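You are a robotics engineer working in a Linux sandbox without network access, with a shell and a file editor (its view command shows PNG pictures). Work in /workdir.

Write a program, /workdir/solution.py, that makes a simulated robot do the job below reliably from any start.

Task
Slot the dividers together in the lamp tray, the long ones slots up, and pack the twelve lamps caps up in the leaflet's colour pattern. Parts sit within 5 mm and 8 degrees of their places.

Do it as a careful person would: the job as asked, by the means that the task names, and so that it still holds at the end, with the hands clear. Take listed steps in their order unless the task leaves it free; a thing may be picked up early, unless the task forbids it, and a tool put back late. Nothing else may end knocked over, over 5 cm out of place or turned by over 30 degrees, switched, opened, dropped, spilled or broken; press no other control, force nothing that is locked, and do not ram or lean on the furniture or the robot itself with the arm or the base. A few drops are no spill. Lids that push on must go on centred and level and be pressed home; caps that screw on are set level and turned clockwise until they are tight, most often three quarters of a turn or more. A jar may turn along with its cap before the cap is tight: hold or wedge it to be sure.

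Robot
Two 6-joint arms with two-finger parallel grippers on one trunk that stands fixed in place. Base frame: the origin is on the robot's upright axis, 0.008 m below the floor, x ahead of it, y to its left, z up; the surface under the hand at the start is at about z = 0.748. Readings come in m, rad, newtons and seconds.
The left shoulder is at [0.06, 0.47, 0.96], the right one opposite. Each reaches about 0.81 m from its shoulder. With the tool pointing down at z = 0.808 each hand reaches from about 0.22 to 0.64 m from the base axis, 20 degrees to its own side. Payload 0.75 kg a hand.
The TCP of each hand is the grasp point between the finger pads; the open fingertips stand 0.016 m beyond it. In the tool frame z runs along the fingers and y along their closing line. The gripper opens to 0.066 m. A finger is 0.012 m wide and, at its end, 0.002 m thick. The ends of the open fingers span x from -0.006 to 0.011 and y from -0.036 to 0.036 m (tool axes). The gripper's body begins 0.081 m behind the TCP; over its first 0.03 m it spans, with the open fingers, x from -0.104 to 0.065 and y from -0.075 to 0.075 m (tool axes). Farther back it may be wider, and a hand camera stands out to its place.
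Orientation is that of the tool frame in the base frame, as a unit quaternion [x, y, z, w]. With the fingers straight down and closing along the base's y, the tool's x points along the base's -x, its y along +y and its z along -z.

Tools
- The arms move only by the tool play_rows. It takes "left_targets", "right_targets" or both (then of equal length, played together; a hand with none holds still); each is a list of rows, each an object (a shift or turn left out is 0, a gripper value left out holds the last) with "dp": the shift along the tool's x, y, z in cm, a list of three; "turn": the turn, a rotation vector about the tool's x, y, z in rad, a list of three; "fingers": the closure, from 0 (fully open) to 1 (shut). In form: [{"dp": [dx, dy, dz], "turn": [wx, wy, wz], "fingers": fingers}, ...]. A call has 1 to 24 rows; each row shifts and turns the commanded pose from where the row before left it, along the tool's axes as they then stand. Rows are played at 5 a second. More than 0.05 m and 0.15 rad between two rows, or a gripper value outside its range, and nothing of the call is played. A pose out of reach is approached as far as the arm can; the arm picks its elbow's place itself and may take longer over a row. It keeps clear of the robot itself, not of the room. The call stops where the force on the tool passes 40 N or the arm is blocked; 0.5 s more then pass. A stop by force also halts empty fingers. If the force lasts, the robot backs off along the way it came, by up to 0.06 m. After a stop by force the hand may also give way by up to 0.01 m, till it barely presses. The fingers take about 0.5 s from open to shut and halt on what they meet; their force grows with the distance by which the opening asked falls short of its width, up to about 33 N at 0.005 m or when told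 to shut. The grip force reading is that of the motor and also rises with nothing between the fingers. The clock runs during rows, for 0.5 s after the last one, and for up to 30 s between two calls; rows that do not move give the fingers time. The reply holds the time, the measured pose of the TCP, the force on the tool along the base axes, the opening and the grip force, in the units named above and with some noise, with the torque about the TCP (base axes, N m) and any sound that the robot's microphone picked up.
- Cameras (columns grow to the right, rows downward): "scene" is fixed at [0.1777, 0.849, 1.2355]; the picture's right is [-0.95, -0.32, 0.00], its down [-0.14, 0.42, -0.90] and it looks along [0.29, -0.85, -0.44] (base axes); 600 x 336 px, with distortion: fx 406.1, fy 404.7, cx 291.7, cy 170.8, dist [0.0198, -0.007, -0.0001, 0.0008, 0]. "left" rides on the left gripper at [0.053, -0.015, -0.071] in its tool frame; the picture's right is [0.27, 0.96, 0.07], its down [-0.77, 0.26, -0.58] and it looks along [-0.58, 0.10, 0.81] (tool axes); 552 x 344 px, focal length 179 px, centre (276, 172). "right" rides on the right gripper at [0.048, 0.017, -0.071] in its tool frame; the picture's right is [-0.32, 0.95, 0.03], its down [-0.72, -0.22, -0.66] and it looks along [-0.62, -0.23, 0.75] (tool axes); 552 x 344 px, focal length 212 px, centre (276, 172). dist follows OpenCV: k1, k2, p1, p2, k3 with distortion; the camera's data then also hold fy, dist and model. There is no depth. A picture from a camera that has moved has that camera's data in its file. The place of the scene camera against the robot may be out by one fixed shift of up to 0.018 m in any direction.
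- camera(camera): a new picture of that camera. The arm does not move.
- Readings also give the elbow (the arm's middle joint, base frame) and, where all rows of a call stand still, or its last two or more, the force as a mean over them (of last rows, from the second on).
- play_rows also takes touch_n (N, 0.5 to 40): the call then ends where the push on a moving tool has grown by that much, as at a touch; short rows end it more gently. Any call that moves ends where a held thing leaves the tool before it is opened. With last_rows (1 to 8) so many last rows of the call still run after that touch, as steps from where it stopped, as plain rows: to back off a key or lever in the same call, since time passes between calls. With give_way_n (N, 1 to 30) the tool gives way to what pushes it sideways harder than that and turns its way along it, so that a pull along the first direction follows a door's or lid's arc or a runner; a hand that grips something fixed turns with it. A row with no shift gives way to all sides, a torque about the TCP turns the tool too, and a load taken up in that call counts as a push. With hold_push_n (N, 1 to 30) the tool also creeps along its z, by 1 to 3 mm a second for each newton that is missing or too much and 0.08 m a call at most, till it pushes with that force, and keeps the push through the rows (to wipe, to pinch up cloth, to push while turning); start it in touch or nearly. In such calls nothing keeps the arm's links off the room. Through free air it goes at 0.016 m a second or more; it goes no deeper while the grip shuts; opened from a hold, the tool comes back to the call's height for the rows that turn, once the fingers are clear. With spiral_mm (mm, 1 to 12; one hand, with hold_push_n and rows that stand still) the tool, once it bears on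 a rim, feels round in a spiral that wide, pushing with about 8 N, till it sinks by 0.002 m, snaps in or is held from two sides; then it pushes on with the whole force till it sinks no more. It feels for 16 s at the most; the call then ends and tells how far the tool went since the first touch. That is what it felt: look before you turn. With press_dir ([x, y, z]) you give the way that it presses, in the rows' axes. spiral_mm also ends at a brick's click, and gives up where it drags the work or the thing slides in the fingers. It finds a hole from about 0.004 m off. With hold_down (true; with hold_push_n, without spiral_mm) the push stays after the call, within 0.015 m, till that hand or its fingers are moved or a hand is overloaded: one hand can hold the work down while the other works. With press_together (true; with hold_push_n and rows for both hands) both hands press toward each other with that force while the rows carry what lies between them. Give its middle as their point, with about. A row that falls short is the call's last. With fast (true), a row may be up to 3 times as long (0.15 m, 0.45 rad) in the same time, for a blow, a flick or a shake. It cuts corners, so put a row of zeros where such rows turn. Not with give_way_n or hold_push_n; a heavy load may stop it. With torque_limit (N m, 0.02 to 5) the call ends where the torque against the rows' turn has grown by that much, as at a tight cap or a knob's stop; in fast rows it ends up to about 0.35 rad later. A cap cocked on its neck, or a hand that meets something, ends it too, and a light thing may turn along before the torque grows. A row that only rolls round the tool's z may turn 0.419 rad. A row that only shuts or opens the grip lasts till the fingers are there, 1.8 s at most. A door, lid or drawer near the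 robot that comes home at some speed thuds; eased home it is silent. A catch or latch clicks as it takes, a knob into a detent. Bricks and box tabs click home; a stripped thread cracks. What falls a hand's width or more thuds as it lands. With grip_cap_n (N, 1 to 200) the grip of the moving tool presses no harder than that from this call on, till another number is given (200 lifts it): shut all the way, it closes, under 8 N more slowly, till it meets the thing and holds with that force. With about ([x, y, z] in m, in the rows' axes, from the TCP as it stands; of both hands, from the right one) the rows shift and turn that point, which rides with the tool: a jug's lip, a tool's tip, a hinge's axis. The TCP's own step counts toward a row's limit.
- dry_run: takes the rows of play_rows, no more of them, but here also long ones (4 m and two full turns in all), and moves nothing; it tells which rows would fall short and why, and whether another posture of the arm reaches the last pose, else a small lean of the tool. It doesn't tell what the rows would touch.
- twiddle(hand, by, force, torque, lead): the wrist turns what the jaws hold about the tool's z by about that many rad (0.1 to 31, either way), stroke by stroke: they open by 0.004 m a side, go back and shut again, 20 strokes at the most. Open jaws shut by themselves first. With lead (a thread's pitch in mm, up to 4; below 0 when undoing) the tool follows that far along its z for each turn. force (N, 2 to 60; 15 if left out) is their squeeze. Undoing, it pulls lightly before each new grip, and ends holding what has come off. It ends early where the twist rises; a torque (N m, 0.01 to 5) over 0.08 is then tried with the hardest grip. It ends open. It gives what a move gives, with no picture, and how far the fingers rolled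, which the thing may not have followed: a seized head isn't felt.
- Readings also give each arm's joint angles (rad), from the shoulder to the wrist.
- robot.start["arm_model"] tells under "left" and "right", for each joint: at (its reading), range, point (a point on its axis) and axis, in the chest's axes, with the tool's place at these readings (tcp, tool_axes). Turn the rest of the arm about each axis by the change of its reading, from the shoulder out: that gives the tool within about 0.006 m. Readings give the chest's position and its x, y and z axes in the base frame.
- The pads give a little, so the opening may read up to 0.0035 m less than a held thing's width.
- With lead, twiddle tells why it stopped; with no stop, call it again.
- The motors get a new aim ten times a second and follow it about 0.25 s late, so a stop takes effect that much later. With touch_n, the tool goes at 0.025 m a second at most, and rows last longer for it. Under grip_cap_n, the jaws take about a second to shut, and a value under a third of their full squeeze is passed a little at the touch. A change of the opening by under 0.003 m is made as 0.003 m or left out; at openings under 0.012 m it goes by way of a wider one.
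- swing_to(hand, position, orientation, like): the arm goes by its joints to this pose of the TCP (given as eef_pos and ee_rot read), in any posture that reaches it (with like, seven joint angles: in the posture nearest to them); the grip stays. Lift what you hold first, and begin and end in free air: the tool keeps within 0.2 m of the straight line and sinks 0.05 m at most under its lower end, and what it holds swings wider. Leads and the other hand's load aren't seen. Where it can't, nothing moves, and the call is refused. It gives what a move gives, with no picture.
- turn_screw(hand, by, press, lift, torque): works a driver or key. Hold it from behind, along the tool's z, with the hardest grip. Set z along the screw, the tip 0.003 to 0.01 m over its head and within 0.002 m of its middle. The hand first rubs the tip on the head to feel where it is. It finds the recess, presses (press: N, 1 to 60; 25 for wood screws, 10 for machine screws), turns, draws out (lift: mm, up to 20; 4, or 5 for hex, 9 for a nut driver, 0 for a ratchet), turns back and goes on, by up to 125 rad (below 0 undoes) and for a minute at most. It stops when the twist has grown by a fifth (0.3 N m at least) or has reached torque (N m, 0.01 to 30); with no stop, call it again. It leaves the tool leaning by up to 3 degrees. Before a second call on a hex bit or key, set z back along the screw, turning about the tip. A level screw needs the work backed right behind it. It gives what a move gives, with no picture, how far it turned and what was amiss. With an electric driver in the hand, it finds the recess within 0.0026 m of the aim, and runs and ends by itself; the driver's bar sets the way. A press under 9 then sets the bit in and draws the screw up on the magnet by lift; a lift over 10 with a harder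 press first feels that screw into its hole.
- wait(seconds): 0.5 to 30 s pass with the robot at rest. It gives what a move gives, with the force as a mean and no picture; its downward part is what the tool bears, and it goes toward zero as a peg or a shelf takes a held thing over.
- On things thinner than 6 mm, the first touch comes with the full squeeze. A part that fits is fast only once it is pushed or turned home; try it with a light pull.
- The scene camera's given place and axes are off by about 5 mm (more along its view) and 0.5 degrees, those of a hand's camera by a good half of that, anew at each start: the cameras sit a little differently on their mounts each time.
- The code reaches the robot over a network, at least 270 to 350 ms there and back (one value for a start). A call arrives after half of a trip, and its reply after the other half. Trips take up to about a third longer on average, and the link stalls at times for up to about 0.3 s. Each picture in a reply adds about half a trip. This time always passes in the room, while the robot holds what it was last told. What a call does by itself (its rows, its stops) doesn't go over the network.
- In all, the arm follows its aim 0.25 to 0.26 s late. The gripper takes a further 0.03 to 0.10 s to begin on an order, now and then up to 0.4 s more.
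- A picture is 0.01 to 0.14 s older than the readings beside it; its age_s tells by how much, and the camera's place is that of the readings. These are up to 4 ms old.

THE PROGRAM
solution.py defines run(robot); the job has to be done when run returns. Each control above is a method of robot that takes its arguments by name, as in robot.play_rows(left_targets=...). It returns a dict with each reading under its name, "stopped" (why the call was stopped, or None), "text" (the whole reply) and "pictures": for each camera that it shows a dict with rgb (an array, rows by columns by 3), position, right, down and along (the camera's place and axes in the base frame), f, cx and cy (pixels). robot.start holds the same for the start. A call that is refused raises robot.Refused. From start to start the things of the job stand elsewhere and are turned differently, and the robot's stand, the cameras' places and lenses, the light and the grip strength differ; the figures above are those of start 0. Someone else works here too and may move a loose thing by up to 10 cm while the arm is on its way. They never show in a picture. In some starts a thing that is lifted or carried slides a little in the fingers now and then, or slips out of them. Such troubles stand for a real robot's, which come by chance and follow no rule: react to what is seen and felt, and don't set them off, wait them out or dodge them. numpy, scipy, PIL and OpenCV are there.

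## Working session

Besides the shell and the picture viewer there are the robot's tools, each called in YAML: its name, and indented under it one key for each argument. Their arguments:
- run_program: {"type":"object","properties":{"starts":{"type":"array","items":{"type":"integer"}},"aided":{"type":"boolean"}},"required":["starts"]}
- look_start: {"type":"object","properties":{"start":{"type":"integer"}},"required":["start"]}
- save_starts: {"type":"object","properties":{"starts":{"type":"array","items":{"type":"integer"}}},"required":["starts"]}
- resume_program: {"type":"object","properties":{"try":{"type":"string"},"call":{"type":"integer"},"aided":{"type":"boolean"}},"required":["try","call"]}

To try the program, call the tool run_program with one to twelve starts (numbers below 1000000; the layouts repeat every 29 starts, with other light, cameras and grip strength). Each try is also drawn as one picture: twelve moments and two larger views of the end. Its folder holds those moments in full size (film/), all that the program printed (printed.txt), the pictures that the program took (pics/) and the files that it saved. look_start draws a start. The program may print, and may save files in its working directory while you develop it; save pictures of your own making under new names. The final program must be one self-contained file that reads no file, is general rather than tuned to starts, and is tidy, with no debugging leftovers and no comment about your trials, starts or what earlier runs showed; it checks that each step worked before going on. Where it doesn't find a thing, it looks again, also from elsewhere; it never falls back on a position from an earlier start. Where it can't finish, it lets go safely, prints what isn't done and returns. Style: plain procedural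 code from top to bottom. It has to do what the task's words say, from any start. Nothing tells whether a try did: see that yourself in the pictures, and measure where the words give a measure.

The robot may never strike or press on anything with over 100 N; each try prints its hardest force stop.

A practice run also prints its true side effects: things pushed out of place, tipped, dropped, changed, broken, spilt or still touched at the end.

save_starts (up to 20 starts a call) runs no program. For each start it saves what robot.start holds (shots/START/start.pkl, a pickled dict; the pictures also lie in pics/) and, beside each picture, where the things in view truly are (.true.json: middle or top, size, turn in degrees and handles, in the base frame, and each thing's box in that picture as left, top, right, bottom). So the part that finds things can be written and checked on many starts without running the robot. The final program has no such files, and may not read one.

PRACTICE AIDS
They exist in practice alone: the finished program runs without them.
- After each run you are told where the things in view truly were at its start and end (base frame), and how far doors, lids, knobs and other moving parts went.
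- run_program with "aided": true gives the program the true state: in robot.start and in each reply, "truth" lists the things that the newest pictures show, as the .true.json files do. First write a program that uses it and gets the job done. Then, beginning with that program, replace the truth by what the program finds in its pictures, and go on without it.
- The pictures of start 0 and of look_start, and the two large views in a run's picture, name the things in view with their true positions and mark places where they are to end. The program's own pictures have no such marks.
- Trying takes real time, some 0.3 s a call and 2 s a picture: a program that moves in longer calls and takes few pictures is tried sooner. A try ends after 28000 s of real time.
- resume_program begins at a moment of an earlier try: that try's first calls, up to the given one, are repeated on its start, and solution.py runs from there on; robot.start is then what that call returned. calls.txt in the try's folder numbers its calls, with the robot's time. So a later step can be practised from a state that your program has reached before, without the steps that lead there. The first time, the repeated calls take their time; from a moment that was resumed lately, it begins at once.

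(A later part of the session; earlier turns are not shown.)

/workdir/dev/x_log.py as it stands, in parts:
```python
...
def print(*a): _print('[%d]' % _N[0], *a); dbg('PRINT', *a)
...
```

run_program:
  starts: [139]

```text
start 139: the program ran to its end; ended at 883 s after 521 calls; force stops 0; side effects: none; picture: runs/029_start139/film.png
truly, at the start (base frame, m): lamp tray middle [0.454, 0.084, 0.762], turned 152.0 degrees; long divider middle [0.257, 0.394, 0.77], turned -99.0 degrees; long divider middle [0.3, 0.388, 0.77], turned -99.0 degrees; short divider middle [0.313, -0.232, 0.77], turned 117.0 degrees; short divider middle [0.352, -0.212, 0.77], turned 117.0 degrees; short divider middle [0.391, -0.193, 0.77], turned 117.0 degrees; red lamp middle [0.379, -0.385, 0.79], turned 100.0 degrees; yellow lamp middle [0.398, 0.502, 0.79], turned -92.0 degrees; blue lamp middle [0.474, -0.129, 0.79], turned -13.0 degrees; red lamp middle [0.351, -0.081, 0.79], turned 27.0 degrees; yellow lamp middle [0.561, 0.431, 0.79], turned 25.0 degrees; blue lamp middle [0.445, 0.381, 0.79], turned 17.0 degrees; red lamp middle [0.507, -0.199, 0.79], turned 79.0 degrees; yellow lamp middle [0.559, -0.112, 0.79], turned -179.0 degrees; blue lamp middle [0.359, 0.327, 0.79], turned 127.0 degrees; red lamp middle [0.367, 0.406, 0.79], turned 94.0 degrees
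truly, at the end (base frame, m): lamp tray middle [0.454, 0.086, 0.762], turned 152.0 degrees; long divider middle [0.442, 0.061, 0.769], turned -28.0 degrees; long divider middle [0.467, 0.109, 0.769], turned -28.0 degrees; short divider middle [0.502, 0.06, 0.769], turned -118.0 degrees; short divider middle [0.455, 0.085, 0.769], turned -117.0 degrees; short divider middle [0.407, 0.111, 0.769], turned 63.0 degrees; red lamp middle [0.358, 0.075, 0.794], turned 148.0 degrees; yellow lamp middle [0.383, 0.124, 0.794], turned -178.0 degrees; blue lamp middle [0.552, 0.094, 0.794], turned -26.0 degrees; red lamp middle [0.479, 0.073, 0.794], turned 29.0 degrees; yellow lamp middle [0.408, 0.047, 0.794], turned -17.0 degrees; blue lamp middle [0.43, 0.099, 0.794], turned 7.0 degrees; red lamp middle [0.501, 0.0, 0.794], turned 96.0 degrees; yellow lamp middle [0.527, 0.049, 0.794], turned -176.0 degrees; blue lamp middle [0.408, 0.172, 0.794], turned 70.0 degrees; red lamp middle [0.455, 0.145, 0.794], turned 37.0 degrees
[521] Done: the dividers are slotted together and the lamps stand in the leaflet's pattern.
```

```bash
cd /workdir; sed -n '256,298p' runs/027_start139/calls.txt | tr '\n' ';'; cat > solution.py <<'E'
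def run(robot):
    s = robot.start
    print(s["stopped"], [s["right_" + k] for k in ("eef_pos", "contact_force", "opening", "joint angles")], s["left_eef_pos"])
E
```

```text
256 477.8 s camera;257 480.5 s play_rows;258 482.5 s play_rows;259 482.8 s camera;260 486.0 s swing_to;261 488.6 s play_rows;262 488.9 s camera;263 492.1 s play_rows;264 493.6 s play_rows;265 493.9 s camera;266 496.3 s play_rows;267 496.6 s camera;268 498.6 s play_rows;269 498.9 s camera;270 502.4 s play_rows;271 502.8 s camera;272 505.9 s play_rows;273 506.2 s camera;274 509.4 s play_rows;275 509.7 s camera;276 512.1 s play_rows;277 513.5 s play_rows;278 516.4 s play_rows;279 517.4 s swing_to;280 518.8 s play_rows;281 519.1 s camera;282 522.6 s play_rows;283 522.9 s camera;284 525.0 s play_rows;285 526.5 s play_rows;286 529.3 s play_rows;287 530.4 s swing_to;288 531.7 s play_rows;289 533.1 s play_rows;290 533.4 s camera;291 536.9 s play_rows;292 537.1 s camera;293 539.2 s play_rows;294 540.6 s play_rows;295 543.5 s play_rows;296 544.5 s swing_to;297 546.3 s play_rows;298 546.6 s camera;
```

resume_program:
  try: "027_start139"
  call: 150

```text
start 139: the program ran to its end; ended at 303 s after 0 calls; force stops 1, the hardest at 40 N; side effects: none; picture: runs/030_start139/film.png
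truly, at the start (base frame, m): lamp tray middle [0.454, 0.084, 0.762], turned 152.0 degrees; long divider middle [0.257, 0.394, 0.77], turned -99.0 degrees; long divider middle [0.3, 0.388, 0.77], turned -99.0 degrees; short divider middle [0.313, -0.232, 0.77], turned 117.0 degrees; short divider middle [0.352, -0.212, 0.77], turned 117.0 degrees; short divider middle [0.391, -0.193, 0.77], turned 117.0 degrees; red lamp middle [0.379, -0.385, 0.79], turned 100.0 degrees; yellow lamp middle [0.398, 0.502, 0.79], turned -92.0 degrees; blue lamp middle [0.474, -0.129, 0.79], turned -13.0 degrees; red lamp middle [0.351, -0.081, 0.79], turned 27.0 degrees; yellow lamp middle [0.561, 0.431, 0.79], turned 25.0 degrees; blue lamp middle [0.445, 0.381, 0.79], turned 17.0 degrees; red lamp middle [0.507, -0.199, 0.79], turned 79.0 degrees; yellow lamp middle [0.559, -0.112, 0.79], turned -179.0 degrees; blue lamp middle [0.359, 0.327, 0.79], turned 127.0 degrees; red lamp middle [0.367, 0.406, 0.79], turned 94.0 degrees
truly, at the end (base frame, m): lamp tray middle [0.456, 0.087, 0.762], turned 152.0 degrees; long divider middle [0.443, 0.064, 0.769], turned -28.0 degrees; long divider middle [0.468, 0.111, 0.769], turned -28.0 degrees; short divider middle [0.502, 0.063, 0.769], turned -118.0 degrees; short divider middle [0.352, -0.212, 0.77], turned 116.0 degrees; short divider middle [0.391, -0.193, 0.77], turned 116.0 degrees; red lamp middle [0.379, -0.385, 0.79], turned 100.0 degrees; yellow lamp middle [0.398, 0.502, 0.79], turned -92.0 degrees; blue lamp middle [0.474, -0.129, 0.79], turned -13.0 degrees; red lamp middle [0.351, -0.081, 0.79], turned 27.0 degrees; yellow lamp middle [0.561, 0.431, 0.79], turned 25.0 degrees; blue lamp middle [0.445, 0.381,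 0.79], turned 17.0 degrees; red lamp middle [0.507, -0.199, 0.79], turned 79.0 degrees; yellow lamp middle [0.559, -0.112, 0.79], turned -179.0 degrees; blue lamp middle [0.359, 0.327, 0.79], turned 127.0 degrees; red lamp middle [0.367, 0.406, 0.79], turned 94.0 degrees
None [[0.4787, 0.0187, 0.9021], [-1.7, -3.2, -8.6], 0.014, [0.838, 0.901, 0.0, 0.71, 0.084, 1.164, 2.848]] [0.3231, 0.4694, 1.0054]
```

resume_program:
  try: "027_start139"
  call: 277

```text
start 139: the program ran to its end; ended at 516 s after 0 calls; force stops 2, the hardest at 40 N; side effects: party lamp7 is still touched; picture: runs/031_start139/film.png
truly, at the start (base frame, m): lamp tray middle [0.454, 0.084, 0.762], turned 152.0 degrees; long divider middle [0.257, 0.394, 0.77], turned -99.0 degrees; long divider middle [0.3, 0.388, 0.77], turned -99.0 degrees; short divider middle [0.313, -0.232, 0.77], turned 117.0 degrees; short divider middle [0.352, -0.212, 0.77], turned 117.0 degrees; short divider middle [0.391, -0.193, 0.77], turned 117.0 degrees; red lamp middle [0.379, -0.385, 0.79], turned 100.0 degrees; yellow lamp middle [0.398, 0.502, 0.79], turned -92.0 degrees; blue lamp middle [0.474, -0.129, 0.79], turned -13.0 degrees; red lamp middle [0.351, -0.081, 0.79], turned 27.0 degrees; yellow lamp middle [0.561, 0.431, 0.79], turned 25.0 degrees; blue lamp middle [0.445, 0.381, 0.79], turned 17.0 degrees; red lamp middle [0.507, -0.199, 0.79], turned 79.0 degrees; yellow lamp middle [0.559, -0.112, 0.79], turned -179.0 degrees; blue lamp middle [0.359, 0.327, 0.79], turned 127.0 degrees; red lamp middle [0.367, 0.406, 0.79], turned 94.0 degrees
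truly, at the end (base frame, m): lamp tray middle [0.461, 0.096, 0.762], turned 154.0 degrees; long divider middle [0.449, 0.071, 0.769], turned -26.0 degrees; long divider middle [0.473, 0.12, 0.769], turned -26.0 degrees; short divider middle [0.509, 0.072, 0.769], turned -116.0 degrees; short divider middle [0.461, 0.096, 0.769], turned -116.0 degrees; short divider middle [0.413, 0.119, 0.769], turned 64.0 degrees; red lamp middle [0.379, -0.385, 0.79], turned 100.0 degrees; yellow lamp middle [0.398, 0.502, 0.79], turned -92.0 degrees; blue lamp middle [0.474, -0.129, 0.79], turned -13.0 degrees; red lamp middle [0.351, -0.081, 0.79], turned 27.0 degrees; yellow lamp middle [0.561, 0.431, 0.79], turned 25.0 degrees; blue lamp middle [0.445, 0.381, 0.79], turned 17.0 degrees; red lamp middle [0.51, 0.014, 0.794], turned 130.0 degrees; yellow lamp middle [0.528, 0.052, 0.953], turned -177.0 degrees; blue lamp middle [0.359, 0.327, 0.79], turned 127.0 degrees; red lamp middle [0.367, 0.406, 0.79], turned 94.0 degrees
None [[0.5247, 0.0508, 0.994], [-24.7, -24.4, -8.5], 0.0269, [0.794, 0.927, 0.0, 0.468, 0.195, 1.059, -0.36]] [0.3783, 0.2071, 1.0155]
```

```bash
cd /workdir/dev; python3 build.py; cmp ../solution.py good_027.py && echo same; python3 lint.py; grep -n -i "truth\|open(\|pickle\|debug\|dbg\|TODO\|import " ../solution.py; cat src/65_leaflet.py; grep -n '#\|"""' src/70_plan.py | cut -c1-150
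```

```text
same
unused ['run'] twice set()
run unused set() undefined {'setback'} shadow set()
2158 lines
7:from itertools import chain, islice, product
8:from types import SimpleNamespace
10:import cv2
11:import numpy as np
12:from scipy import ndimage
13:from scipy.spatial.transform import Rotation
# ---------------------------------------------------------------- the leaflet

SLANT = np.radians(60)
# Places on the leaflet: to the right of its middle and up from its foot, in widths.
LEAFLET_GRID = np.array(list(product(np.linspace(-0.5, 0.5, 9), np.linspace(0, 0.707, 7))))
LEAFLET_RIM = np.array([[side / 2, up, side, 0] for side in (-1, 1) for up in np.linspace(0.02, 0.45, 16)]
                       + [[right, 0, 0, -1] for right in np.linspace(-0.48, 0.48, 32)])  # place, outward
DRAWN_LAMPS = np.vstack([[0.354, 0.155] + 0.0515 * cell + rings([[0.018, 0]], 16)[:, :2] for cell in CELLS])


def leaflet_points(job, leaflets, places):
    """Where these places lie for one or many leaflets, each given as x, y, yaw and width."""
    x, y, yaw, width = np.moveaxis(leaflets[..., None], -2, 0)
    right, up = width * places[:, 0], width * places[:, 1]
    back = up * np.cos(SLANT)
    return np.stack([x + back * np.cos(yaw) + right * np.sin(yaw), y + back * np.sin(yaw) - right * np.cos(yaw),
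                     job.state[TABLE] + up * np.sin(SLANT)], axis=-1)


def rim_contrast(job, views, leaflets, gap):
    """For each leaflet and place on its rim, how much brighter the views are inside than outside."""
    places = np.vstack([LEAFLET_RIM[:, :2] + side * gap * LEAFLET_RIM[:, 2:] for side in (-1, 1)])
    points = leaflet_points(job, leaflets, places)
    total, count = 0, 0
    for view in views:
        pixels, depths = project(view, points)
        shown = np.logical_and(*np.hsplit(in_picture(view, pixels, depths) & (values_at(view.fingers, pixels) == 0), 2))
        total, count = total + shown * np.subtract(*np.hsplit(values_at(view.grey, pixels), 2)), count + shown
    return total / np.maximum(count, 1)


def fit_leaflet(job, views):
    """The slanting white board that best explains the views, or None unless its foot and both sides show."""
    leaflets = job.random.uniform([0.55, -0.45, -0.6, 0.36], [0.85, 0.45, 0.6, 0.5], (8000, 4))
    for gap in 0.05 * 0.85 ** np.arange(14):
        contrast = rim_contrast(job, views, leaflets, gap)
        order = np.argsort(-contrast.sum(1))[:30]
        best, contrast = leaflets[order[0]], contrast[order[0]]
        leaflets = np.repeat(leaflets[order], 40, axis=0)
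        leaflets[1:] += job.random.standard_t(2, leaflets[1:].shape) * gap * [0.15, 0.3, 0.8, 0.4]
    return best if contrast.reshape(4, -1).mean(1).min() > 15 and 0.3 < best[3] < 0.56 else None


def read_pattern(job, view):
    """The colours in the leaflet's drawing of the tray from above, cell by cell, or None where they aren't plain."""
    if not unhidden(job, view, leaflet_points(job, job.leaflet, DRAWN_LAMPS) + 10 * MM * Z).all():
        return None
    readings = []
    for shift in product(np.linspace(-0.018, 0.018, 13), repeat=2):
        pixels = project(view, leaflet_points(job, job.leaflet, DRAWN_LAMPS + shift))[0]
        red, green, blue = np.log(values_at(view.rgb, pixels).reshape(len(CELLS), -1, 3).mean(1).clip(5)).T
        readings.append(np.array([red - green, blue - (red + green) / 2]))
    pattern = np.full(len(CELLS), "yellow")
    for colour, tints in zip(("red", "blue"), max(readings, key=lambda reading: reading.var(1).sum())):
        ranked = np.sort(tints)
        count = sum(lamp.colour == colour for lamp in present(job, "lamp"))
        if not 0 < count < len(CELLS) or ranked[-count] - ranked[-count - 1] < 0.2 * np.ptp(ranked):
            return None
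        pattern[tints >= ranked[-count]] = colour
    return pattern.tolist() if sorted(pattern) == sorted(lamp.colour for lamp in present(job, "lamp")) else None
1:# ---------------------------------------------------------------- choosing the next move
3:AMPLE, SCANT = 9 * MM, 2 * MM  # a margin that needs no bettering, and the least that will do
8:SLIT = 6 * MM  # the opening of fingers that only push
9:INLAND = 0.36  # Nearer to the robot than this, a lamp that topples may roll off the table.
17:    """The tool's pose on a thing that it holds from above at a point, closing along y and leaning about y."""
22:    """The grips on a lamp's cap or a divider's top edge, the best first. A fallen lamp is taken by its body too."""
35:    """Whether a grip spans a lamp's body."""
44:    """The places in the tray, in the order of the steps."""
54:    """How far a thing is from a pose: sideways, upward, and in angle."""
73:    """Notes the things that are seen to sit in a seat of theirs. The tray holds them there, and they are left alone."""
85:    """From how high a thing at this pose is lowered straight, or how high it is lifted straight."""
90:    """How awkward a pose is for the arm."""
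97:    """The offset from which the open fingers come down around a thing."""
102:    """The points that hand and thing pass on their way to and from a hold, leaving out the thing's straight part."""
113:    """The tool pose for a grip on a thing at this pose, and its margin of clearance and reach."""
133:    """The margin with which any hand gets at a thing in this pose."""
148:    """The best way for one hand to take a thing from start to goal, or None."""
165:    """Where in the air two hands can both have these grips on a thing, or None."""
179:    """The rank, margin and tool pose of each grip with which a hand gets at a thing in this pose."""
185:    """A way to take a divider to a goal by passing it from hand to hand, or None."""
205:    """The best way to take a thing to a goal from where it is, be that in a hand, or None."""
230:    """Places on the table with room for a lamp, first those that both hands reach well and that are off the edge."""
244:    """A move of a lamp to a free spot that fits, or of another lamp that is in the way of that."""
253:    """A move of a lamp that stands in the way of taking this thing to a goal."""
270:    """The next move toward filling these cells. No cell is filled that would shut off another cell or a lamp."""
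306:    """The next move toward seating a divider: the most remote seat first, with the divider that goes best."""
318:    """A move that stands a lamp up on a free spot, or else lays it down so that this can be done next."""
332:    """The handiest pose that has the corner of the fingertips at a point, or None."""
340:    """The hand and the ends of a fingertip's stroke that rolls a lying lamp to a handier place, or None."""
361:    """A way to set a held thing down where it was meant to go, or else in another seat or aside."""
368:    """The next move: of a lamp that has gone astray, or toward filling the next seat."""
```

run_program:
  starts: [145,146,147,148,149,150,151,152,153,154,155,157]

```text
start 145: the program ran to its end; ended at 1052 s after 604 calls; force stops 0; side effects: none; picture: runs/032_start145/film.png
truly, at the start (base frame, m): lamp tray middle [0.475, 0.081, 0.772], turned -92.0 degrees; long divider middle [0.314, 0.318, 0.78], turned -82.0 degrees; long divider middle [0.354, 0.324, 0.78], turned -82.0 degrees; short divider middle [0.325, -0.256, 0.78], turned 92.0 degrees; short divider middle [0.365, -0.254, 0.78], turned 92.0 degrees; short divider middle [0.405, -0.253, 0.78], turned 92.0 degrees; red lamp middle [0.422, 0.329, 0.798], turned -31.0 degrees; yellow lamp middle [0.523, 0.323, 0.798], turned -179.0 degrees; blue lamp middle [0.637, 0.072, 0.798], turned 124.0 degrees; red lamp middle [0.53, -0.407, 0.798], turned 63.0 degrees; yellow lamp middle [0.352, 0.034, 0.798], turned -160.0 degrees; blue lamp middle [0.61, 0.004, 0.798], turned 115.0 degrees; red lamp middle [0.594, 0.286, 0.798], turned 84.0 degrees; yellow lamp middle [0.553, -0.243, 0.798], turned 14.0 degrees; blue lamp middle [0.421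, -0.136, 0.798], turned 76.0 degrees; red lamp middle [0.599, -0.068, 0.798], turned 136.0 degrees
truly, at the end (base frame, m): lamp tray middle [0.475, 0.081, 0.772], turned -92.0 degrees; long divider middle [0.5, 0.079, 0.779], turned -92.0 degrees; long divider middle [0.449, 0.081, 0.779], turned -92.0 degrees; short divider middle [0.473, 0.031, 0.779], turned 178.0 degrees; short divider middle [0.475, 0.08, 0.779], turned 178.0 degrees; short divider middle [0.476, 0.13, 0.779], turned 178.0 degrees; red lamp middle [0.426, 0.158, 0.802], turned 27.0 degrees; yellow lamp middle [0.478, 0.154, 0.802], turned 150.0 degrees; blue lamp middle [0.526, 0.153, 0.802], turned 77.0 degrees; red lamp middle [0.42, 0.008, 0.802], turned 107.0 degrees; yellow lamp middle [0.473, 0.004, 0.802], turned -147.0 degrees; blue lamp middle [0.522, 0.003, 0.802], turned 82.0 degrees; red lamp middle [0.526, 0.104, 0.802], turned 49.0 degrees; yellow lamp middle [0.524, 0.056, 0.802], turned 131.0 degrees; blue lamp middle [0.425, 0.056, 0.802], turned 104.0 degrees; red lamp middle [0.473, 0.056, 0.802], turned 179.0 degrees
Setback: the left arm stopped: stopped in row 6 (left hand): the held thing left the tool; the commanded pose is now the measured one
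Setback: the left hand doesn't get to its place
Done: the dividers are slotted together and the lamps stand in the leaflet's pattern.

start 146: the program ran to its end; ended at 941 s after 525 calls; force stops 0; side effects: none; picture: runs/032_start146/film.png
truly, at the start (base frame, m): lamp tray middle [0.505, 0.016, 0.762], turned -58.0 degrees; long divider middle [0.311, 0.344, 0.771], turned -76.0 degrees; long divider middle [0.354, 0.355, 0.771], turned -76.0 degrees; short divider middle [0.323, -0.304, 0.771], turned 97.0 degrees; short divider middle [0.368, -0.299, 0.771], turned 97.0 degrees; short divider middle [0.413, -0.294, 0.771], turned 97.0 degrees; red lamp middle [0.493, -0.243, 0.792], turned -64.0 degrees; yellow lamp middle [0.694, 0.268, 0.792], turned -176.0 degrees; blue lamp middle [0.317, -0.058, 0.792], turned 68.0 degrees; red lamp middle [0.748, 0.369, 0.792], turned -160.0 degrees; yellow lamp middle [0.576, 0.227, 0.792], turned 69.0 degrees; blue lamp middle [0.542, -0.322, 0.792], turned 165.0 degrees; red lamp middle [0.562, 0.52, 0.792], turned 149.0 degrees; yellow lamp middle [0.506, -0.177, 0.792], turned -86.0 degrees; blue lamp middle [0.444, 0.385, 0.792], turned 12.0 degrees; red lamp middle [0.315, 0.141, 0.792], turned 111.0 degrees
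truly, at the end (base frame, m): lamp tray middle [0.503, 0.018, 0.762], turned -58.0 degrees; long divider middle [0.527, 0.033, 0.77], turned 122.0 degrees; long divider middle [0.48, 0.004, 0.77], turned -58.0 degrees; short divider middle [0.533, -0.029, 0.77], turned -148.0 degrees; short divider middle [0.503, 0.019, 0.77], turned -148.0 degrees; short divider middle [0.474, 0.066, 0.77], turned -148.0 degrees; red lamp middle [0.5, -0.082, 0.796], turned -61.0 degrees; yellow lamp middle [0.567, 0.024, 0.796], turned 158.0 degrees; blue lamp middle [0.489, 0.041, 0.796], turned 86.0 degrees; red lamp middle [0.518, -0.008, 0.796], turned 173.0 degrees; yellow lamp middle [0.441, 0.013, 0.796], turned 28.0 degrees; blue lamp middle [0.597, -0.022, 0.796], turned 92.0 degrees; red lamp middle [0.535, 0.072, 0.796], turned 92.0 degrees; yellow lamp middle [0.461, 0.09, 0.796], turned -7.0 degrees; blue lamp middle [0.505, 0.12, 0.796], turned 150.0 degrees; red lamp middle [0.412, 0.061, 0.796], turned 114.0 degrees
Done: the dividers are slotted together and the lamps stand in the leaflet's pattern.

start 147: the program ran to its end; ended at 943 s after 506 calls; force stops 0; side effects: none; picture: runs/032_start147/film.png
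truly, at the start (base frame, m): lamp tray middle [0.462, 0.041, 0.764], turned 169.0 degrees; long divider middle [0.311, 0.307, 0.772], turned -106.0 degrees; long divider middle [0.35, 0.296, 0.772], turned -106.0 degrees; short divider middle [0.285, -0.243, 0.772], turned 134.0 degrees; short divider middle [0.314, -0.215, 0.772], turned 134.0 degrees; short divider middle [0.343, -0.187, 0.772], turned 134.0 degrees; red lamp middle [0.256, -0.387, 0.79], turned -177.0 degrees; blue lamp middle [0.41, 0.459, 0.79], turned 98.0 degrees; yellow lamp middle [0.499, 0.242, 0.79], turned 25.0 degrees; red lamp middle [0.58, 0.233, 0.79], turned 77.0 degrees; blue lamp middle [0.387, -0.064, 0.79], turned 162.0 degrees; yellow lamp middle [0.56, 0.326, 0.79], turned 20.0 degrees; red lamp middle [0.294, -0.079, 0.79], turned -153.0 degrees; blue lamp middle [0.312, 0.143, 0.79], turned 141.0 degrees; yellow lamp middle [0.462, -0.476, 0.79], turned -66.0 degrees; red lamp middle [0.599, -0.357, 0.79], turned 159.0 degrees
truly, at the end (base frame, m): lamp tray middle [0.462, 0.041, 0.764], turned 169.0 degrees; long divider middle [0.457, 0.017, 0.771], turned -11.0 degrees; long divider middle [0.467, 0.066, 0.771], turned -11.0 degrees; short divider middle [0.511, 0.032, 0.771], turned 79.0 degrees; short divider middle [0.462, 0.041, 0.771], turned 79.0 degrees; short divider middle [0.413, 0.051, 0.771], turned 79.0 degrees; red lamp middle [0.446, 0.095, 0.794], turned 97.0 degrees; blue lamp middle [0.388, 0.055, 0.794], turned 131.0 degrees; yellow lamp middle [0.437, 0.047, 0.794], turned 0.0 degrees; red lamp middle [0.524, -0.021, 0.794], turned 157.0 degrees; blue lamp middle [0.536, 0.028, 0.794], turned -164.0 degrees; yellow lamp middle [0.544, 0.077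, 0.794], turned -5.0 degrees; red lamp middle [0.379, 0.007, 0.794], turned -178.0 degrees; blue lamp middle [0.495, 0.087, 0.794], turned 146.0 degrees; yellow lamp middle [0.398, 0.104, 0.794], turned -136.0 degrees; red lamp middle [0.487, 0.037, 0.794], turned -166.0 degrees
Done: the dividers are slotted together and the lamps stand in the leaflet's pattern.

start 148: the program ran to its end; ended at 1037 s after 578 calls; force stops 0; side effects: none; picture: runs/032_start148/film.png
truly, at the start (base frame, m): lamp tray middle [0.509, -0.053, 0.763], turned 176.0 degrees; long divider middle [0.294, 0.311, 0.771], turned -66.0 degrees; long divider middle [0.333, 0.328, 0.771], turned -66.0 degrees; short divider middle [0.363, -0.315, 0.771], turned 93.0 degrees; short divider middle [0.406, -0.313, 0.771], turned 93.0 degrees; short divider middle [0.448, -0.311, 0.771], turned 93.0 degrees; yellow lamp middle [0.43, 0.174, 0.79], turned -39.0 degrees; blue lamp middle [0.536, -0.185, 0.79], turned 105.0 degrees; red lamp middle [0.598, 0.137, 0.79], turned -111.0 degrees; yellow lamp middle [0.502, -0.476, 0.79], turned -73.0 degrees; blue lamp middle [0.507, -0.34, 0.79], turned 98.0 degrees; red lamp middle [0.502, 0.517, 0.79], turned 167.0 degrees; yellow lamp middle [0.431, 0.411, 0.79], turned -142.0 degrees; blue lamp middle [0.468, 0.226, 0.79], turned 178.0 degrees; red lamp middle [0.567, 0.226, 0.79], turned -59.0 degrees; yellow lamp middle [0.329, -0.08, 0.79], turned -120.0 degrees
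truly, at the end (base frame, m): lamp tray middle [0.51, -0.05, 0.762], turned 176.0 degrees; long divider middle [0.512, -0.023, 0.77], turned 176.0 degrees; long divider middle [0.508, -0.076, 0.77], turned -4.0 degrees; short divider middle [0.562, -0.054, 0.77], turned -94.0 degrees; short divider middle [0.51, -0.05, 0.77], turned 86.0 degrees; short divider middle [0.457, -0.046, 0.77], turned -94.0 degrees; yellow lamp middle [0.488, 0.006, 0.794], turned -42.0 degrees; blue lamp middle [0.54, 0.0, 0.794], turned 86.0 degrees; red lamp middle [0.59, -0.003, 0.794], turned -160.0 degrees; yellow lamp middle [0.535, -0.052, 0.794], turned -65.0 degrees; blue lamp middle [0.479, -0.103, 0.794], turned 124.0 degrees; red lamp middle [0.532, -0.103, 0.794], turned 89.0 degrees; yellow lamp middle [0.428, -0.097, 0.794], turned -71.0 degrees; blue lamp middle [0.431, -0.046, 0.794], turned 145.0 degrees; red lamp middle [0.483, -0.046, 0.794], turned -77.0 degrees; yellow lamp middle [0.586, -0.109, 0.794], turned -108.0 degrees
Done: the dividers are slotted together and the lamps stand in the leaflet's pattern.

start 149: the program ran to its end; ended at 1061 s after 615 calls; force stops 0; side effects: none; picture: runs/032_start149/film.png
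truly, at the start (base frame, m): lamp tray middle [0.476, -0.023, 0.755], turned -85.0 degrees; long divider middle [0.33, 0.275, 0.762], turned -109.0 degrees; long divider middle [0.368, 0.262, 0.762], turned -109.0 degrees; short divider middle [0.36, -0.392, 0.762], turned 136.0 degrees; short divider middle [0.388, -0.363, 0.762], turned 136.0 degrees; short divider middle [0.415, -0.335, 0.762], turned 136.0 degrees; red lamp middle [0.29, -0.171, 0.781], turned 98.0 degrees; yellow lamp middle [0.454, 0.405, 0.781], turned -83.0 degrees; blue lamp middle [0.331, -0.485, 0.781], turned 58.0 degrees; red lamp middle [0.576, -0.352, 0.781], turned 100.0 degrees; yellow lamp middle [0.613, -0.013, 0.781], turned 136.0 degrees; blue lamp middle [0.357, 0.052, 0.781], turned -135.0 degrees; red lamp middle [0.429, -0.205, 0.781], turned -35.0 degrees; yellow lamp middle [0.578, -0.184, 0.781], turned -21.0 degrees; blue lamp middle [0.704, 0.125, 0.781], turned 144.0 degrees; red lamp middle [0.662, 0.365, 0.781], turned 109.0 degrees
truly, at the end (base frame, m): lamp tray middle [0.476, -0.026, 0.755], turned -85.0 degrees; long divider middle [0.501, -0.025, 0.761], turned 95.0 degrees; long divider middle [0.452, -0.029, 0.761], turned 95.0 degrees; short divider middle [0.472, 0.022, 0.761], turned 4.0 degrees; short divider middle [0.477, -0.027, 0.761], turned 5.0 degrees; short divider middle [0.48, -0.076, 0.761], turned 4.0 degrees; red lamp middle [0.433, -0.105, 0.784], turned 89.0 degrees; yellow lamp middle [0.483, -0.099, 0.784], turned 135.0 degrees; blue lamp middle [0.43, -0.055, 0.784], turned 16.0 degrees; red lamp middle [0.478, -0.051, 0.784], turned 136.0 degrees; yellow lamp middle [0.53, -0.046, 0.784], turned 157.0 degrees; blue lamp middle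 [0.532, -0.096, 0.784], turned 177.0 degrees; red lamp middle [0.421, 0.042, 0.784], turned -43.0 degrees; yellow lamp middle [0.472, 0.048, 0.784], turned 30.0 degrees; blue lamp middle [0.475, -0.003, 0.784], turned 90.0 degrees; red lamp middle [0.525, 0.001, 0.784], turned 85.0 degrees
Setback: the long divider didn't go into its place
Setback: the right arm stopped: stopped in row 7 (right hand): the held thing left the tool; the commanded pose is now the measured one
Done: the dividers are slotted together and the lamps stand in the leaflet's pattern.

start 150: the program ran to its end; ended at 1025 s after 580 calls; force stops 0; side effects: none; picture: runs/032_start150/film.png
truly, at the start (base frame, m): lamp tray middle [0.522, 0.062, 0.761], turned -83.0 degrees; long divider middle [0.321, 0.409, 0.768], turned -84.0 degrees; long divider middle [0.36, 0.413, 0.768], turned -84.0 degrees; short divider middle [0.338, -0.114, 0.768], turned 66.0 degrees; short divider middle [0.374, -0.13, 0.768], turned 66.0 degrees; short divider middle [0.41, -0.147, 0.768], turned 66.0 degrees; blue lamp middle [0.602, 0.506, 0.787], turned 16.0 degrees; yellow lamp middle [0.675, 0.079, 0.787], turned 138.0 degrees; red lamp middle [0.59, 0.316, 0.787], turned -3.0 degrees; blue lamp middle [0.547, -0.107, 0.787], turned -7.0 degrees; yellow lamp middle [0.427, 0.401, 0.787], turned 56.0 degrees; red lamp middle [0.517, -0.194, 0.787], turned -87.0 degrees; blue lamp middle [0.326, -0.348, 0.787], turned -93.0 degrees; yellow lamp middle [0.511, -0.309, 0.787], turned 140.0 degrees; red lamp middle [0.575, -0.294, 0.787], turned -45.0 degrees; blue lamp middle [0.407, 0.287, 0.787], turned -122.0 degrees
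truly, at the end (base frame, m): lamp tray middle [0.519, 0.058, 0.761], turned -82.0 degrees; long divider middle [0.495, 0.054, 0.767], turned 98.0 degrees; long divider middle [0.544, 0.061, 0.767], turned -82.0 degrees; short divider middle [0.526, 0.009, 0.767], turned 8.0 degrees; short divider middle [0.519, 0.058, 0.767], turned 8.0 degrees; short divider middle [0.513, 0.106, 0.767], turned -172.0 degrees; blue lamp middle [0.565, 0.088, 0.791], turned -21.0 degrees; yellow lamp middle [0.573, 0.038, 0.791], turned 101.0 degrees; red lamp middle [0.578, -0.007, 0.791], turned 51.0 degrees; blue lamp middle [0.523, 0.034, 0.791], turned 17.0 degrees; yellow lamp middle [0.507, 0.133, 0.791], turned 125.0 degrees; red lamp middle [0.516, 0.083, 0.791], turned 178.0 degrees; blue lamp middle [0.462, 0.127, 0.791], turned 5.0 degrees; yellow lamp middle [0.469, 0.076, 0.791], turned -135.0 degrees; red lamp middle [0.473, 0.027, 0.791], turned 9.0 degrees; blue lamp middle [0.48, -0.021, 0.791], turned -8.0 degrees
Setback: the long divider didn't go into its place
Done: the dividers are slotted together and the lamps stand in the leaflet's pattern.

start 151: the program ran to its end; ended at 1029 s after 597 calls; force stops 1, the hardest at 40 N; side effects: none; picture: runs/032_start151/film.png
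truly, at the start (base frame, m): lamp tray middle [0.455, 0.106, 0.761], turned 95.0 degrees; long divider middle [0.292, 0.383, 0.77], turned -77.0 degrees; long divider middle [0.336, 0.392, 0.77], turned -77.0 degrees; short divider middle [0.34, -0.22, 0.77], turned 99.0 degrees; short divider middle [0.384, -0.213, 0.77], turned 99.0 degrees; short divider middle [0.428, -0.206, 0.77], turned 99.0 degrees; red lamp middle [0.479, -0.408, 0.791], turned 109.0 degrees; blue lamp middle [0.657, 0.059, 0.791], turned -119.0 degrees; yellow lamp middle [0.44, 0.265, 0.791], turned -82.0 degrees; red lamp middle [0.674, 0.443, 0.791], turned 126.0 degrees; blue lamp middle [0.414, -0.41, 0.791], turned 120.0 degrees; yellow lamp middle [0.644, -0.049, 0.791], turned 121.0 degrees; red lamp middle [0.314, 0.044, 0.791], turned -94.0 degrees; blue lamp middle [0.636, -0.231, 0.791], turned 37.0 degrees; yellow lamp middle [0.463, 0.354, 0.791], turned 39.0 degrees; red lamp middle [0.656, -0.334, 0.791], turned -100.0 degrees
truly, at the end (base frame, m): lamp tray middle [0.453, 0.104, 0.761], turned 95.0 degrees; long divider middle [0.481, 0.106, 0.769], turned -85.0 degrees; long divider middle [0.425, 0.102, 0.769], turned -85.0 degrees; short divider middle [0.458, 0.049, 0.769], turned -175.0 degrees; short divider middle [0.453, 0.105, 0.769], turned 4.0 degrees; short divider middle [0.449, 0.16, 0.769], turned -175.0 degrees; red lamp middle [0.392, 0.183, 0.795], turned 176.0 degrees; blue lamp middle [0.461, 0.021, 0.795], turned -82.0 degrees; yellow lamp middle [0.501, 0.192, 0.795], turned -89.0 degrees; red lamp middle [0.454, 0.077, 0.795], turned 87.0 degrees; blue lamp middle [0.447, 0.186, 0.795], turned -173.0 degrees; yellow lamp middle [0.515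, 0.026, 0.795], turned 113.0 degrees; red lamp middle [0.506, 0.138, 0.795], turned -72.0 degrees; blue lamp middle [0.509, 0.083, 0.795], turned 103.0 degrees; yellow lamp middle [0.45, 0.132, 0.795], turned 17.0 degrees; red lamp middle [0.404, 0.015, 0.795], turned -63.0 degrees
Setback: the right arm stopped: stopped in row 2 (right hand): the force on the tool passed its limit at 40 N (the readings are from after the stop); the commanded pose is now the measured one
Done: the dividers are slotted together and the lamps stand in the leaflet's pattern.

start 152: the program ran to its end; ended at 890 s after 516 calls; force stops 0; side effects: none; picture: runs/032_start152/film.png
truly, at the start (base frame, m): lamp tray middle [0.439, -0.031, 0.77], turned -97.0 degrees; long divider middle [0.339, 0.233, 0.778], turned -97.0 degrees; long divider middle [0.379, 0.228, 0.778], turned -97.0 degrees; short divider middle [0.394, -0.367, 0.778], turned 108.0 degrees; short divider middle [0.432, -0.355, 0.778], turned 108.0 degrees; short divider middle [0.47, -0.342, 0.778], turned 108.0 degrees; red lamp middle [0.547, 0.146, 0.797], turned -101.0 degrees; blue lamp middle [0.557, -0.523, 0.797], turned 88.0 degrees; yellow lamp middle [0.329, 0.063, 0.797], turned 117.0 degrees; red lamp middle [0.692, 0.212, 0.797], turned -25.0 degrees; blue lamp middle [0.436, -0.213, 0.797], turned 170.0 degrees; yellow lamp middle [0.561, -0.173, 0.797], turned -145.0 degrees; red lamp middle [0.547, -0.069, 0.797], turned -4.0 degrees; blue lamp middle [0.633, 0.169, 0.797], turned 20.0 degrees; yellow lamp middle [0.294, -0.41, 0.797], turned 120.0 degrees; red lamp middle [0.544, -0.363, 0.797], turned -39.0 degrees
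truly, at the end (base frame, m): lamp tray middle [0.438, -0.032, 0.77], turned -97.0 degrees; long divider middle [0.463, -0.035, 0.777], turned -97.0 degrees; long divider middle [0.414, -0.029, 0.777], turned 83.0 degrees; short divider middle [0.444, 0.017, 0.777], turned 173.0 degrees; short divider middle [0.438, -0.031, 0.777], turned -8.0 degrees; short divider middle [0.432, -0.081, 0.777], turned 173.0 degrees; red lamp middle [0.399, 0.047, 0.8], turned -107.0 degrees; blue lamp middle [0.448, 0.042, 0.8], turned 156.0 degrees; yellow lamp middle [0.442, -0.008, 0.8], turned 126.0 degrees; red lamp middle [0.492, -0.015, 0.8], turned -47.0 degrees; blue lamp middle [0.393, -0.001, 0.8], turned 179.0 degrees; yellow lamp middle [0.496, 0.036, 0.8], turned -91.0 degrees; red lamp middle [0.436, -0.056, 0.8], turned -11.0 degrees; blue lamp middle [0.486, -0.065, 0.8], turned -16.0 degrees; yellow lamp middle [0.48, -0.111, 0.8], turned 143.0 degrees; red lamp middle [0.38, -0.1, 0.8], turned -105.0 degrees
Done: the dividers are slotted together and the lamps stand in the leaflet's pattern.

start 153: the program ran to its end; ended at 944 s after 524 calls; force stops 0; side effects: none; picture: runs/032_start153/film.png
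truly, at the start (base frame, m): lamp tray middle [0.414, 0.033, 0.765], turned -93.0 degrees; long divider middle [0.29, 0.318, 0.773], turned -77.0 degrees; long divider middle [0.328, 0.327, 0.773], turned -77.0 degrees; short divider middle [0.29, -0.288, 0.773], turned 111.0 degrees; short divider middle [0.327, -0.274, 0.773], turned 111.0 degrees; short divider middle [0.364, -0.26, 0.773], turned 111.0 degrees; red lamp middle [0.391, -0.415, 0.791], turned 86.0 degrees; blue lamp middle [0.744, -0.228, 0.791], turned -180.0 degrees; yellow lamp middle [0.602, -0.079, 0.791], turned 177.0 degrees; red lamp middle [0.445, -0.379, 0.791], turned -167.0 degrees; blue lamp middle [0.291, -0.126, 0.791], turned -14.0 degrees; yellow lamp middle [0.411, 0.323, 0.791], turned 91.0 degrees; red lamp middle [0.522, 0.392, 0.791], turned -13.0 degrees; blue lamp middle [0.596, 0.051, 0.791], turned 175.0 degrees; yellow lamp middle [0.281, 0.071, 0.791], turned -142.0 degrees; red lamp middle [0.58, -0.17, 0.791], turned -32.0 degrees
truly, at the end (base frame, m): lamp tray middle [0.411, 0.032, 0.765], turned -93.0 degrees; long divider middle [0.435, 0.03, 0.772], turned -93.0 degrees; long divider middle [0.387, 0.033, 0.772], turned -93.0 degrees; short divider middle [0.408, -0.017, 0.772], turned 177.0 degrees; short divider middle [0.411, 0.032, 0.772], turned 177.0 degrees; short divider middle [0.413, 0.08, 0.772], turned -3.0 degrees; red lamp middle [0.366, 0.108, 0.795], turned -94.0 degrees; blue lamp middle [0.458, 0.005, 0.795], turned -92.0 degrees; yellow lamp middle [0.456, -0.042, 0.795], turned -170.0 degrees; red lamp middle [0.357, -0.039, 0.795], turned 131.0 degrees; blue lamp middle [0.414, 0.104, 0.795], turned 0.0 degrees; yellow lamp middle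 [0.412, 0.057, 0.795], turned 149.0 degrees; red lamp middle [0.461, 0.053, 0.795], turned -59.0 degrees; blue lamp middle [0.406, -0.041, 0.795], turned -113.0 degrees; yellow lamp middle [0.464, 0.102, 0.795], turned -128.0 degrees; red lamp middle [0.409, 0.009, 0.795], turned -18.0 degrees
Done: the dividers are slotted together and the lamps stand in the leaflet's pattern.

start 154: the program ran to its end; ended at 932 s after 548 calls; force stops 1, the hardest at 40 N; side effects: none; picture: runs/032_start154/film.png
truly, at the start (base frame, m): lamp tray middle [0.419, -0.127, 0.773], turned -103.0 degrees; long divider middle [0.394, 0.133, 0.781], turned -102.0 degrees; long divider middle [0.432, 0.124, 0.781], turned -102.0 degrees; short divider middle [0.285, -0.336, 0.781], turned 116.0 degrees; short divider middle [0.32, -0.318, 0.781], turned 116.0 degrees; short divider middle [0.355, -0.3, 0.781], turned 116.0 degrees; red lamp middle [0.44, -0.492, 0.799], turned 53.0 degrees; blue lamp middle [0.628, -0.064, 0.799], turned -87.0 degrees; yellow lamp middle [0.455, -0.321, 0.799], turned -173.0 degrees; red lamp middle [0.269, -0.131, 0.799], turned 73.0 degrees; blue lamp middle [0.399, -0.4, 0.799], turned -30.0 degrees; yellow lamp middle [0.67, 0.207, 0.799], turned 128.0 degrees; red lamp middle [0.316, 0.001, 0.799], turned -92.0 degrees; blue lamp middle [0.462, -0.55, 0.799], turned -122.0 degrees; yellow lamp middle [0.568, -0.423, 0.799], turned 157.0 degrees; red lamp middle [0.557, 0.107, 0.799], turned -79.0 degrees
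truly, at the end (base frame, m): lamp tray middle [0.418, -0.125, 0.773], turned -102.0 degrees; long divider middle [0.442, -0.13, 0.78], turned -102.0 degrees; long divider middle [0.395, -0.12, 0.78], turned -102.0 degrees; short divider middle [0.429, -0.077, 0.78], turned -12.0 degrees; short divider middle [0.419, -0.125, 0.78], turned -12.0 degrees; short divider middle [0.408, -0.173, 0.78], turned -12.0 degrees; red lamp middle [0.355, -0.186, 0.803], turned 179.0 degrees; blue lamp middle [0.434, -0.052, 0.803], turned -128.0 degrees; yellow lamp middle [0.364, -0.139, 0.803], turned 117.0 degrees; red lamp middle [0.413, -0.151, 0.803], turned -44.0 degrees; blue lamp middle [0.404, -0.198, 0.803], turned -101.0 degrees; yellow lamp middle [0.424, -0.102, 0.803], turned 88.0 degrees; red lamp middle [0.384, -0.041, 0.803], turned -115.0 degrees; blue lamp middle [0.463, -0.16, 0.803], turned -72.0 degrees; yellow lamp middle [0.449, -0.209, 0.803], turned -168.0 degrees; red lamp middle [0.472, -0.111, 0.803], turned -16.0 degrees
Setback: the left arm stopped: stopped in row 3 (left hand): the force on the tool passed its limit at 40 N (the readings are from after the stop); the commanded pose is now the measured one
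Done: the dividers are slotted together and the lamps stand in the leaflet's pattern.

start 155: the program ran to its end; ended at 1001 s after 552 calls; force stops 0; side effects: none; picture: runs/032_start155/film.png
truly, at the start (base frame, m): lamp tray middle [0.401, 0.064, 0.757], turned -106.0 degrees; long divider middle [0.37, 0.437, 0.765], turned -98.0 degrees; long divider middle [0.412, 0.431, 0.765], turned -98.0 degrees; short divider middle [0.268, -0.214, 0.765], turned 49.0 degrees; short divider middle [0.301, -0.242, 0.765], turned 49.0 degrees; short divider middle [0.333, -0.27, 0.765], turned 49.0 degrees; red lamp middle [0.611, 0.301, 0.785], turned -72.0 degrees; yellow lamp middle [0.721, 0.545, 0.785], turned -135.0 degrees; blue lamp middle [0.559, -0.239, 0.785], turned 114.0 degrees; red lamp middle [0.628, 0.196, 0.785], turned -118.0 degrees; yellow lamp middle [0.523, -0.068, 0.785], turned 118.0 degrees; blue lamp middle [0.491, -0.385, 0.785], turned 4.0 degrees; red lamp middle [0.435, 0.236, 0.785], turned 12.0 degrees; yellow lamp middle [0.385, -0.092, 0.785], turned -95.0 degrees; blue lamp middle [0.581, 0.412, 0.785], turned 95.0 degrees; red lamp middle [0.515, 0.435, 0.785], turned 26.0 degrees
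truly, at the end (base frame, m): lamp tray middle [0.404, 0.064, 0.757], turned -107.0 degrees; long divider middle [0.43, 0.056, 0.764], turned 73.0 degrees; long divider middle [0.379, 0.071, 0.764], turned 73.0 degrees; short divider middle [0.389, 0.012, 0.764], turned -16.0 degrees; short divider middle [0.404, 0.063, 0.764], turned -17.0 degrees; short divider middle [0.419, 0.114, 0.764], turned -16.0 degrees; red lamp middle [0.395, 0.038, 0.789], turned 124.0 degrees; yellow lamp middle [0.447, 0.021, 0.789], turned 163.0 degrees; blue lamp middle [0.432, -0.029, 0.789], turned 128.0 degrees; red lamp middle [0.464, 0.072, 0.789], turned -134.0 degrees; yellow lamp middle [0.381, -0.012, 0.789], turned 118.0 degrees; blue lamp middle [0.346, 0.052, 0.789], turned -147.0 degrees; red lamp middle [0.376, 0.155, 0.789], turned -19.0 degrees; yellow lamp middle [0.428, 0.139, 0.789], turned -80.0 degrees; blue lamp middle [0.481, 0.123, 0.789], turned 34.0 degrees; red lamp middle [0.331, 0.003, 0.789], turned -33.0 degrees
Done: the dividers are slotted together and the lamps stand in the leaflet's pattern.

start 157: the program ran to its end; ended at 1011 s after 569 calls; force stops 8, the hardest at 40 N; side effects: none; picture: runs/032_start157/film.png
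truly, at the start (base frame, m): lamp tray middle [0.509, -0.029, 0.755], turned -68.0 degrees; long divider middle [0.29, 0.253, 0.762], turned -74.0 degrees; long divider middle [0.327, 0.264, 0.762], turned -74.0 degrees; short divider middle [0.297, -0.361, 0.762], turned 97.0 degrees; short divider middle [0.335, -0.356, 0.762], turned 97.0 degrees; short divider middle [0.374, -0.351, 0.762], turned 97.0 degrees; red lamp middle [0.53, -0.262, 0.78], turned -49.0 degrees; blue lamp middle [0.382, 0.326, 0.78], turned 166.0 degrees; yellow lamp middle [0.583, 0.151, 0.78], turned -77.0 degrees; red lamp middle [0.44, 0.19, 0.78], turned 112.0 degrees; blue lamp middle [0.651, 0.309, 0.78], turned 14.0 degrees; yellow lamp middle [0.345, -0.107, 0.78], turned 84.0 degrees; red lamp middle [0.448, -0.414, 0.78], turned 166.0 degrees; blue lamp middle [0.59, 0.246, 0.78], turned -161.0 degrees; yellow lamp middle [0.51, -0.189, 0.78], turned -179.0 degrees; red lamp middle [0.508, -0.354, 0.78], turned 63.0 degrees
truly, at the end (base frame, m): lamp tray middle [0.506, -0.029, 0.755], turned -68.0 degrees; long divider middle [0.527, -0.02, 0.761], turned -68.0 degrees; long divider middle [0.484, -0.039, 0.761], turned -68.0 degrees; short divider middle [0.506, -0.03, 0.761], turned 24.0 degrees; short divider middle [0.487, 0.015, 0.761], turned -157.0 degrees; short divider middle [0.524, -0.074, 0.761], turned -157.0 degrees; red lamp middle [0.541, 0.011, 0.784], turned -41.0 degrees; blue lamp middle [0.451, -0.028, 0.784], turned 23.0 degrees; yellow lamp middle [0.497, -0.008, 0.784], turned -83.0 degrees; red lamp middle [0.514, -0.052, 0.784], turned -29.0 degrees; blue lamp middle [0.56, -0.034, 0.784], turned -39.0 degrees; yellow lamp middle [0.471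, -0.071, 0.784], turned 19.0 degrees; red lamp middle [0.487, -0.115, 0.784], turned 55.0 degrees; blue lamp middle [0.481, 0.036, 0.784], turned -167.0 degrees; yellow lamp middle [0.576, -0.079, 0.784], turned -94.0 degrees; red lamp middle [0.434, 0.021, 0.784], turned 136.0 degrees
Setback: the right arm stopped: stopped in row 3 (right hand): the force on the tool passed its limit at 40 N (the readings are from after the stop); the commanded pose is now the measured one
Setback: the right arm stopped: stopped in row 3 (right hand): the force on the tool passed its limit at 40 N (the readings are from after the stop); the commanded pose is now the measured one
Setback: the right arm stopped: stopped in row 4 (right hand): the force on the tool passed its limit at 40 N (the readings are from after the stop); the commanded pose is now the measured one
Setback: the right arm stopped: stopped in row 3 (right hand): the force on the tool passed its limit at 40 N (the readings are from after the stop); the commanded pose is now the measured one
Setback: the right arm stopped: stopped in row 3 (right hand): the force on the tool passed its limit at 40 N (the readings are from after the stop); the commanded pose is now the measured one
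Setback: the right arm stopped: stopped in row 4 (right hand): the force on the tool passed its limit at 40 N (the readings are from after the stop); the commanded pose is now the measured one
Setback: the right arm stopped: stopped in row 5 (right hand): the force on the tool passed its limit at 40 N (the readings are from after the stop); the commanded pose is now the measured one
Setback: the right arm stopped: stopped in row 4 (right hand): the force on the tool passed its limit at 40 N (the readings are from after the stop); the commanded pose is now the measured one
Done: the dividers are slotted together and the lamps stand in the leaflet's pattern.
```

```bash
cd /workdir && cmp solution.py dev/good_027.py && echo same && python3 -m py_compile solution.py && wc -l solution.py && ls runs | tail -30 && ls runs/032_start157 runs/032_start157/film && cat runs/032_start157/printed.txt | tail -30 && ls runs/032_start157/pics | tail -8
```

```text
same
2157 solution.py
026_start129
026_start134
027_start136
027_start137
027_start138
027_start139
027_start140
027_start141
027_start142
027_start143
027_start144
027_start156
027_start158
027_start160
028_start139
029_start139
030_start139
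031_start139
032_start145
032_start146
032_start147
032_start148
032_start149
032_start150
032_start151
032_start152
032_start153
032_start154
032_start155
032_start157
runs/032_start157:
calls.txt
film
film.png
pics
printed.txt
solution.py

runs/032_start157/film:
00_0s.png
01_37s.png
02_81s.png
03_122s.png
04_174s.png
05_244s.png
06_345s.png
07_476s.png
08_658s.png
09_777s.png
10_907s.png
11_1011s.png
Setback: the right arm stopped: stopped in row 3 (right hand): the force on the tool passed its limit at 40 N (the readings are from after the stop); the commanded pose is now the measured one
Setback: the right arm stopped: stopped in row 3 (right hand): the force on the tool passed its limit at 40 N (the readings are from after the stop); the commanded pose is now the measured one
Setback: the right arm stopped: stopped in row 4 (right hand): the force on the tool passed its limit at 40 N (the readings are from after the stop); the commanded pose is now the measured one
Setback: the right arm stopped: stopped in row 3 (right hand): the force on the tool passed its limit at 40 N (the readings are from after the stop); the commanded pose is now the measured one
Setback: the right arm stopped: stopped in row 3 (right hand): the force on the tool passed its limit at 40 N (the readings are from after the stop); the commanded pose is now the measured one
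Setback: the right arm stopped: stopped in row 4 (right hand): the force on the tool passed its limit at 40 N (the readings are from after the stop); the commanded pose is now the measured one
Setback: the right arm stopped: stopped in row 5 (right hand): the force on the tool passed its limit at 40 N (the readings are from after the stop); the commanded pose is now the measured one
Setback: the right arm stopped: stopped in row 4 (right hand): the force on the tool passed its limit at 40 N (the readings are from after the stop); the commanded pose is now the measured one
Done: the dividers are slotted together and the lamps stand in the leaflet's pattern.
614_right.json
614_right.png
617_right.json
617_right.png
620_left.json
620_left.png
623_right.json
623_right.png
```

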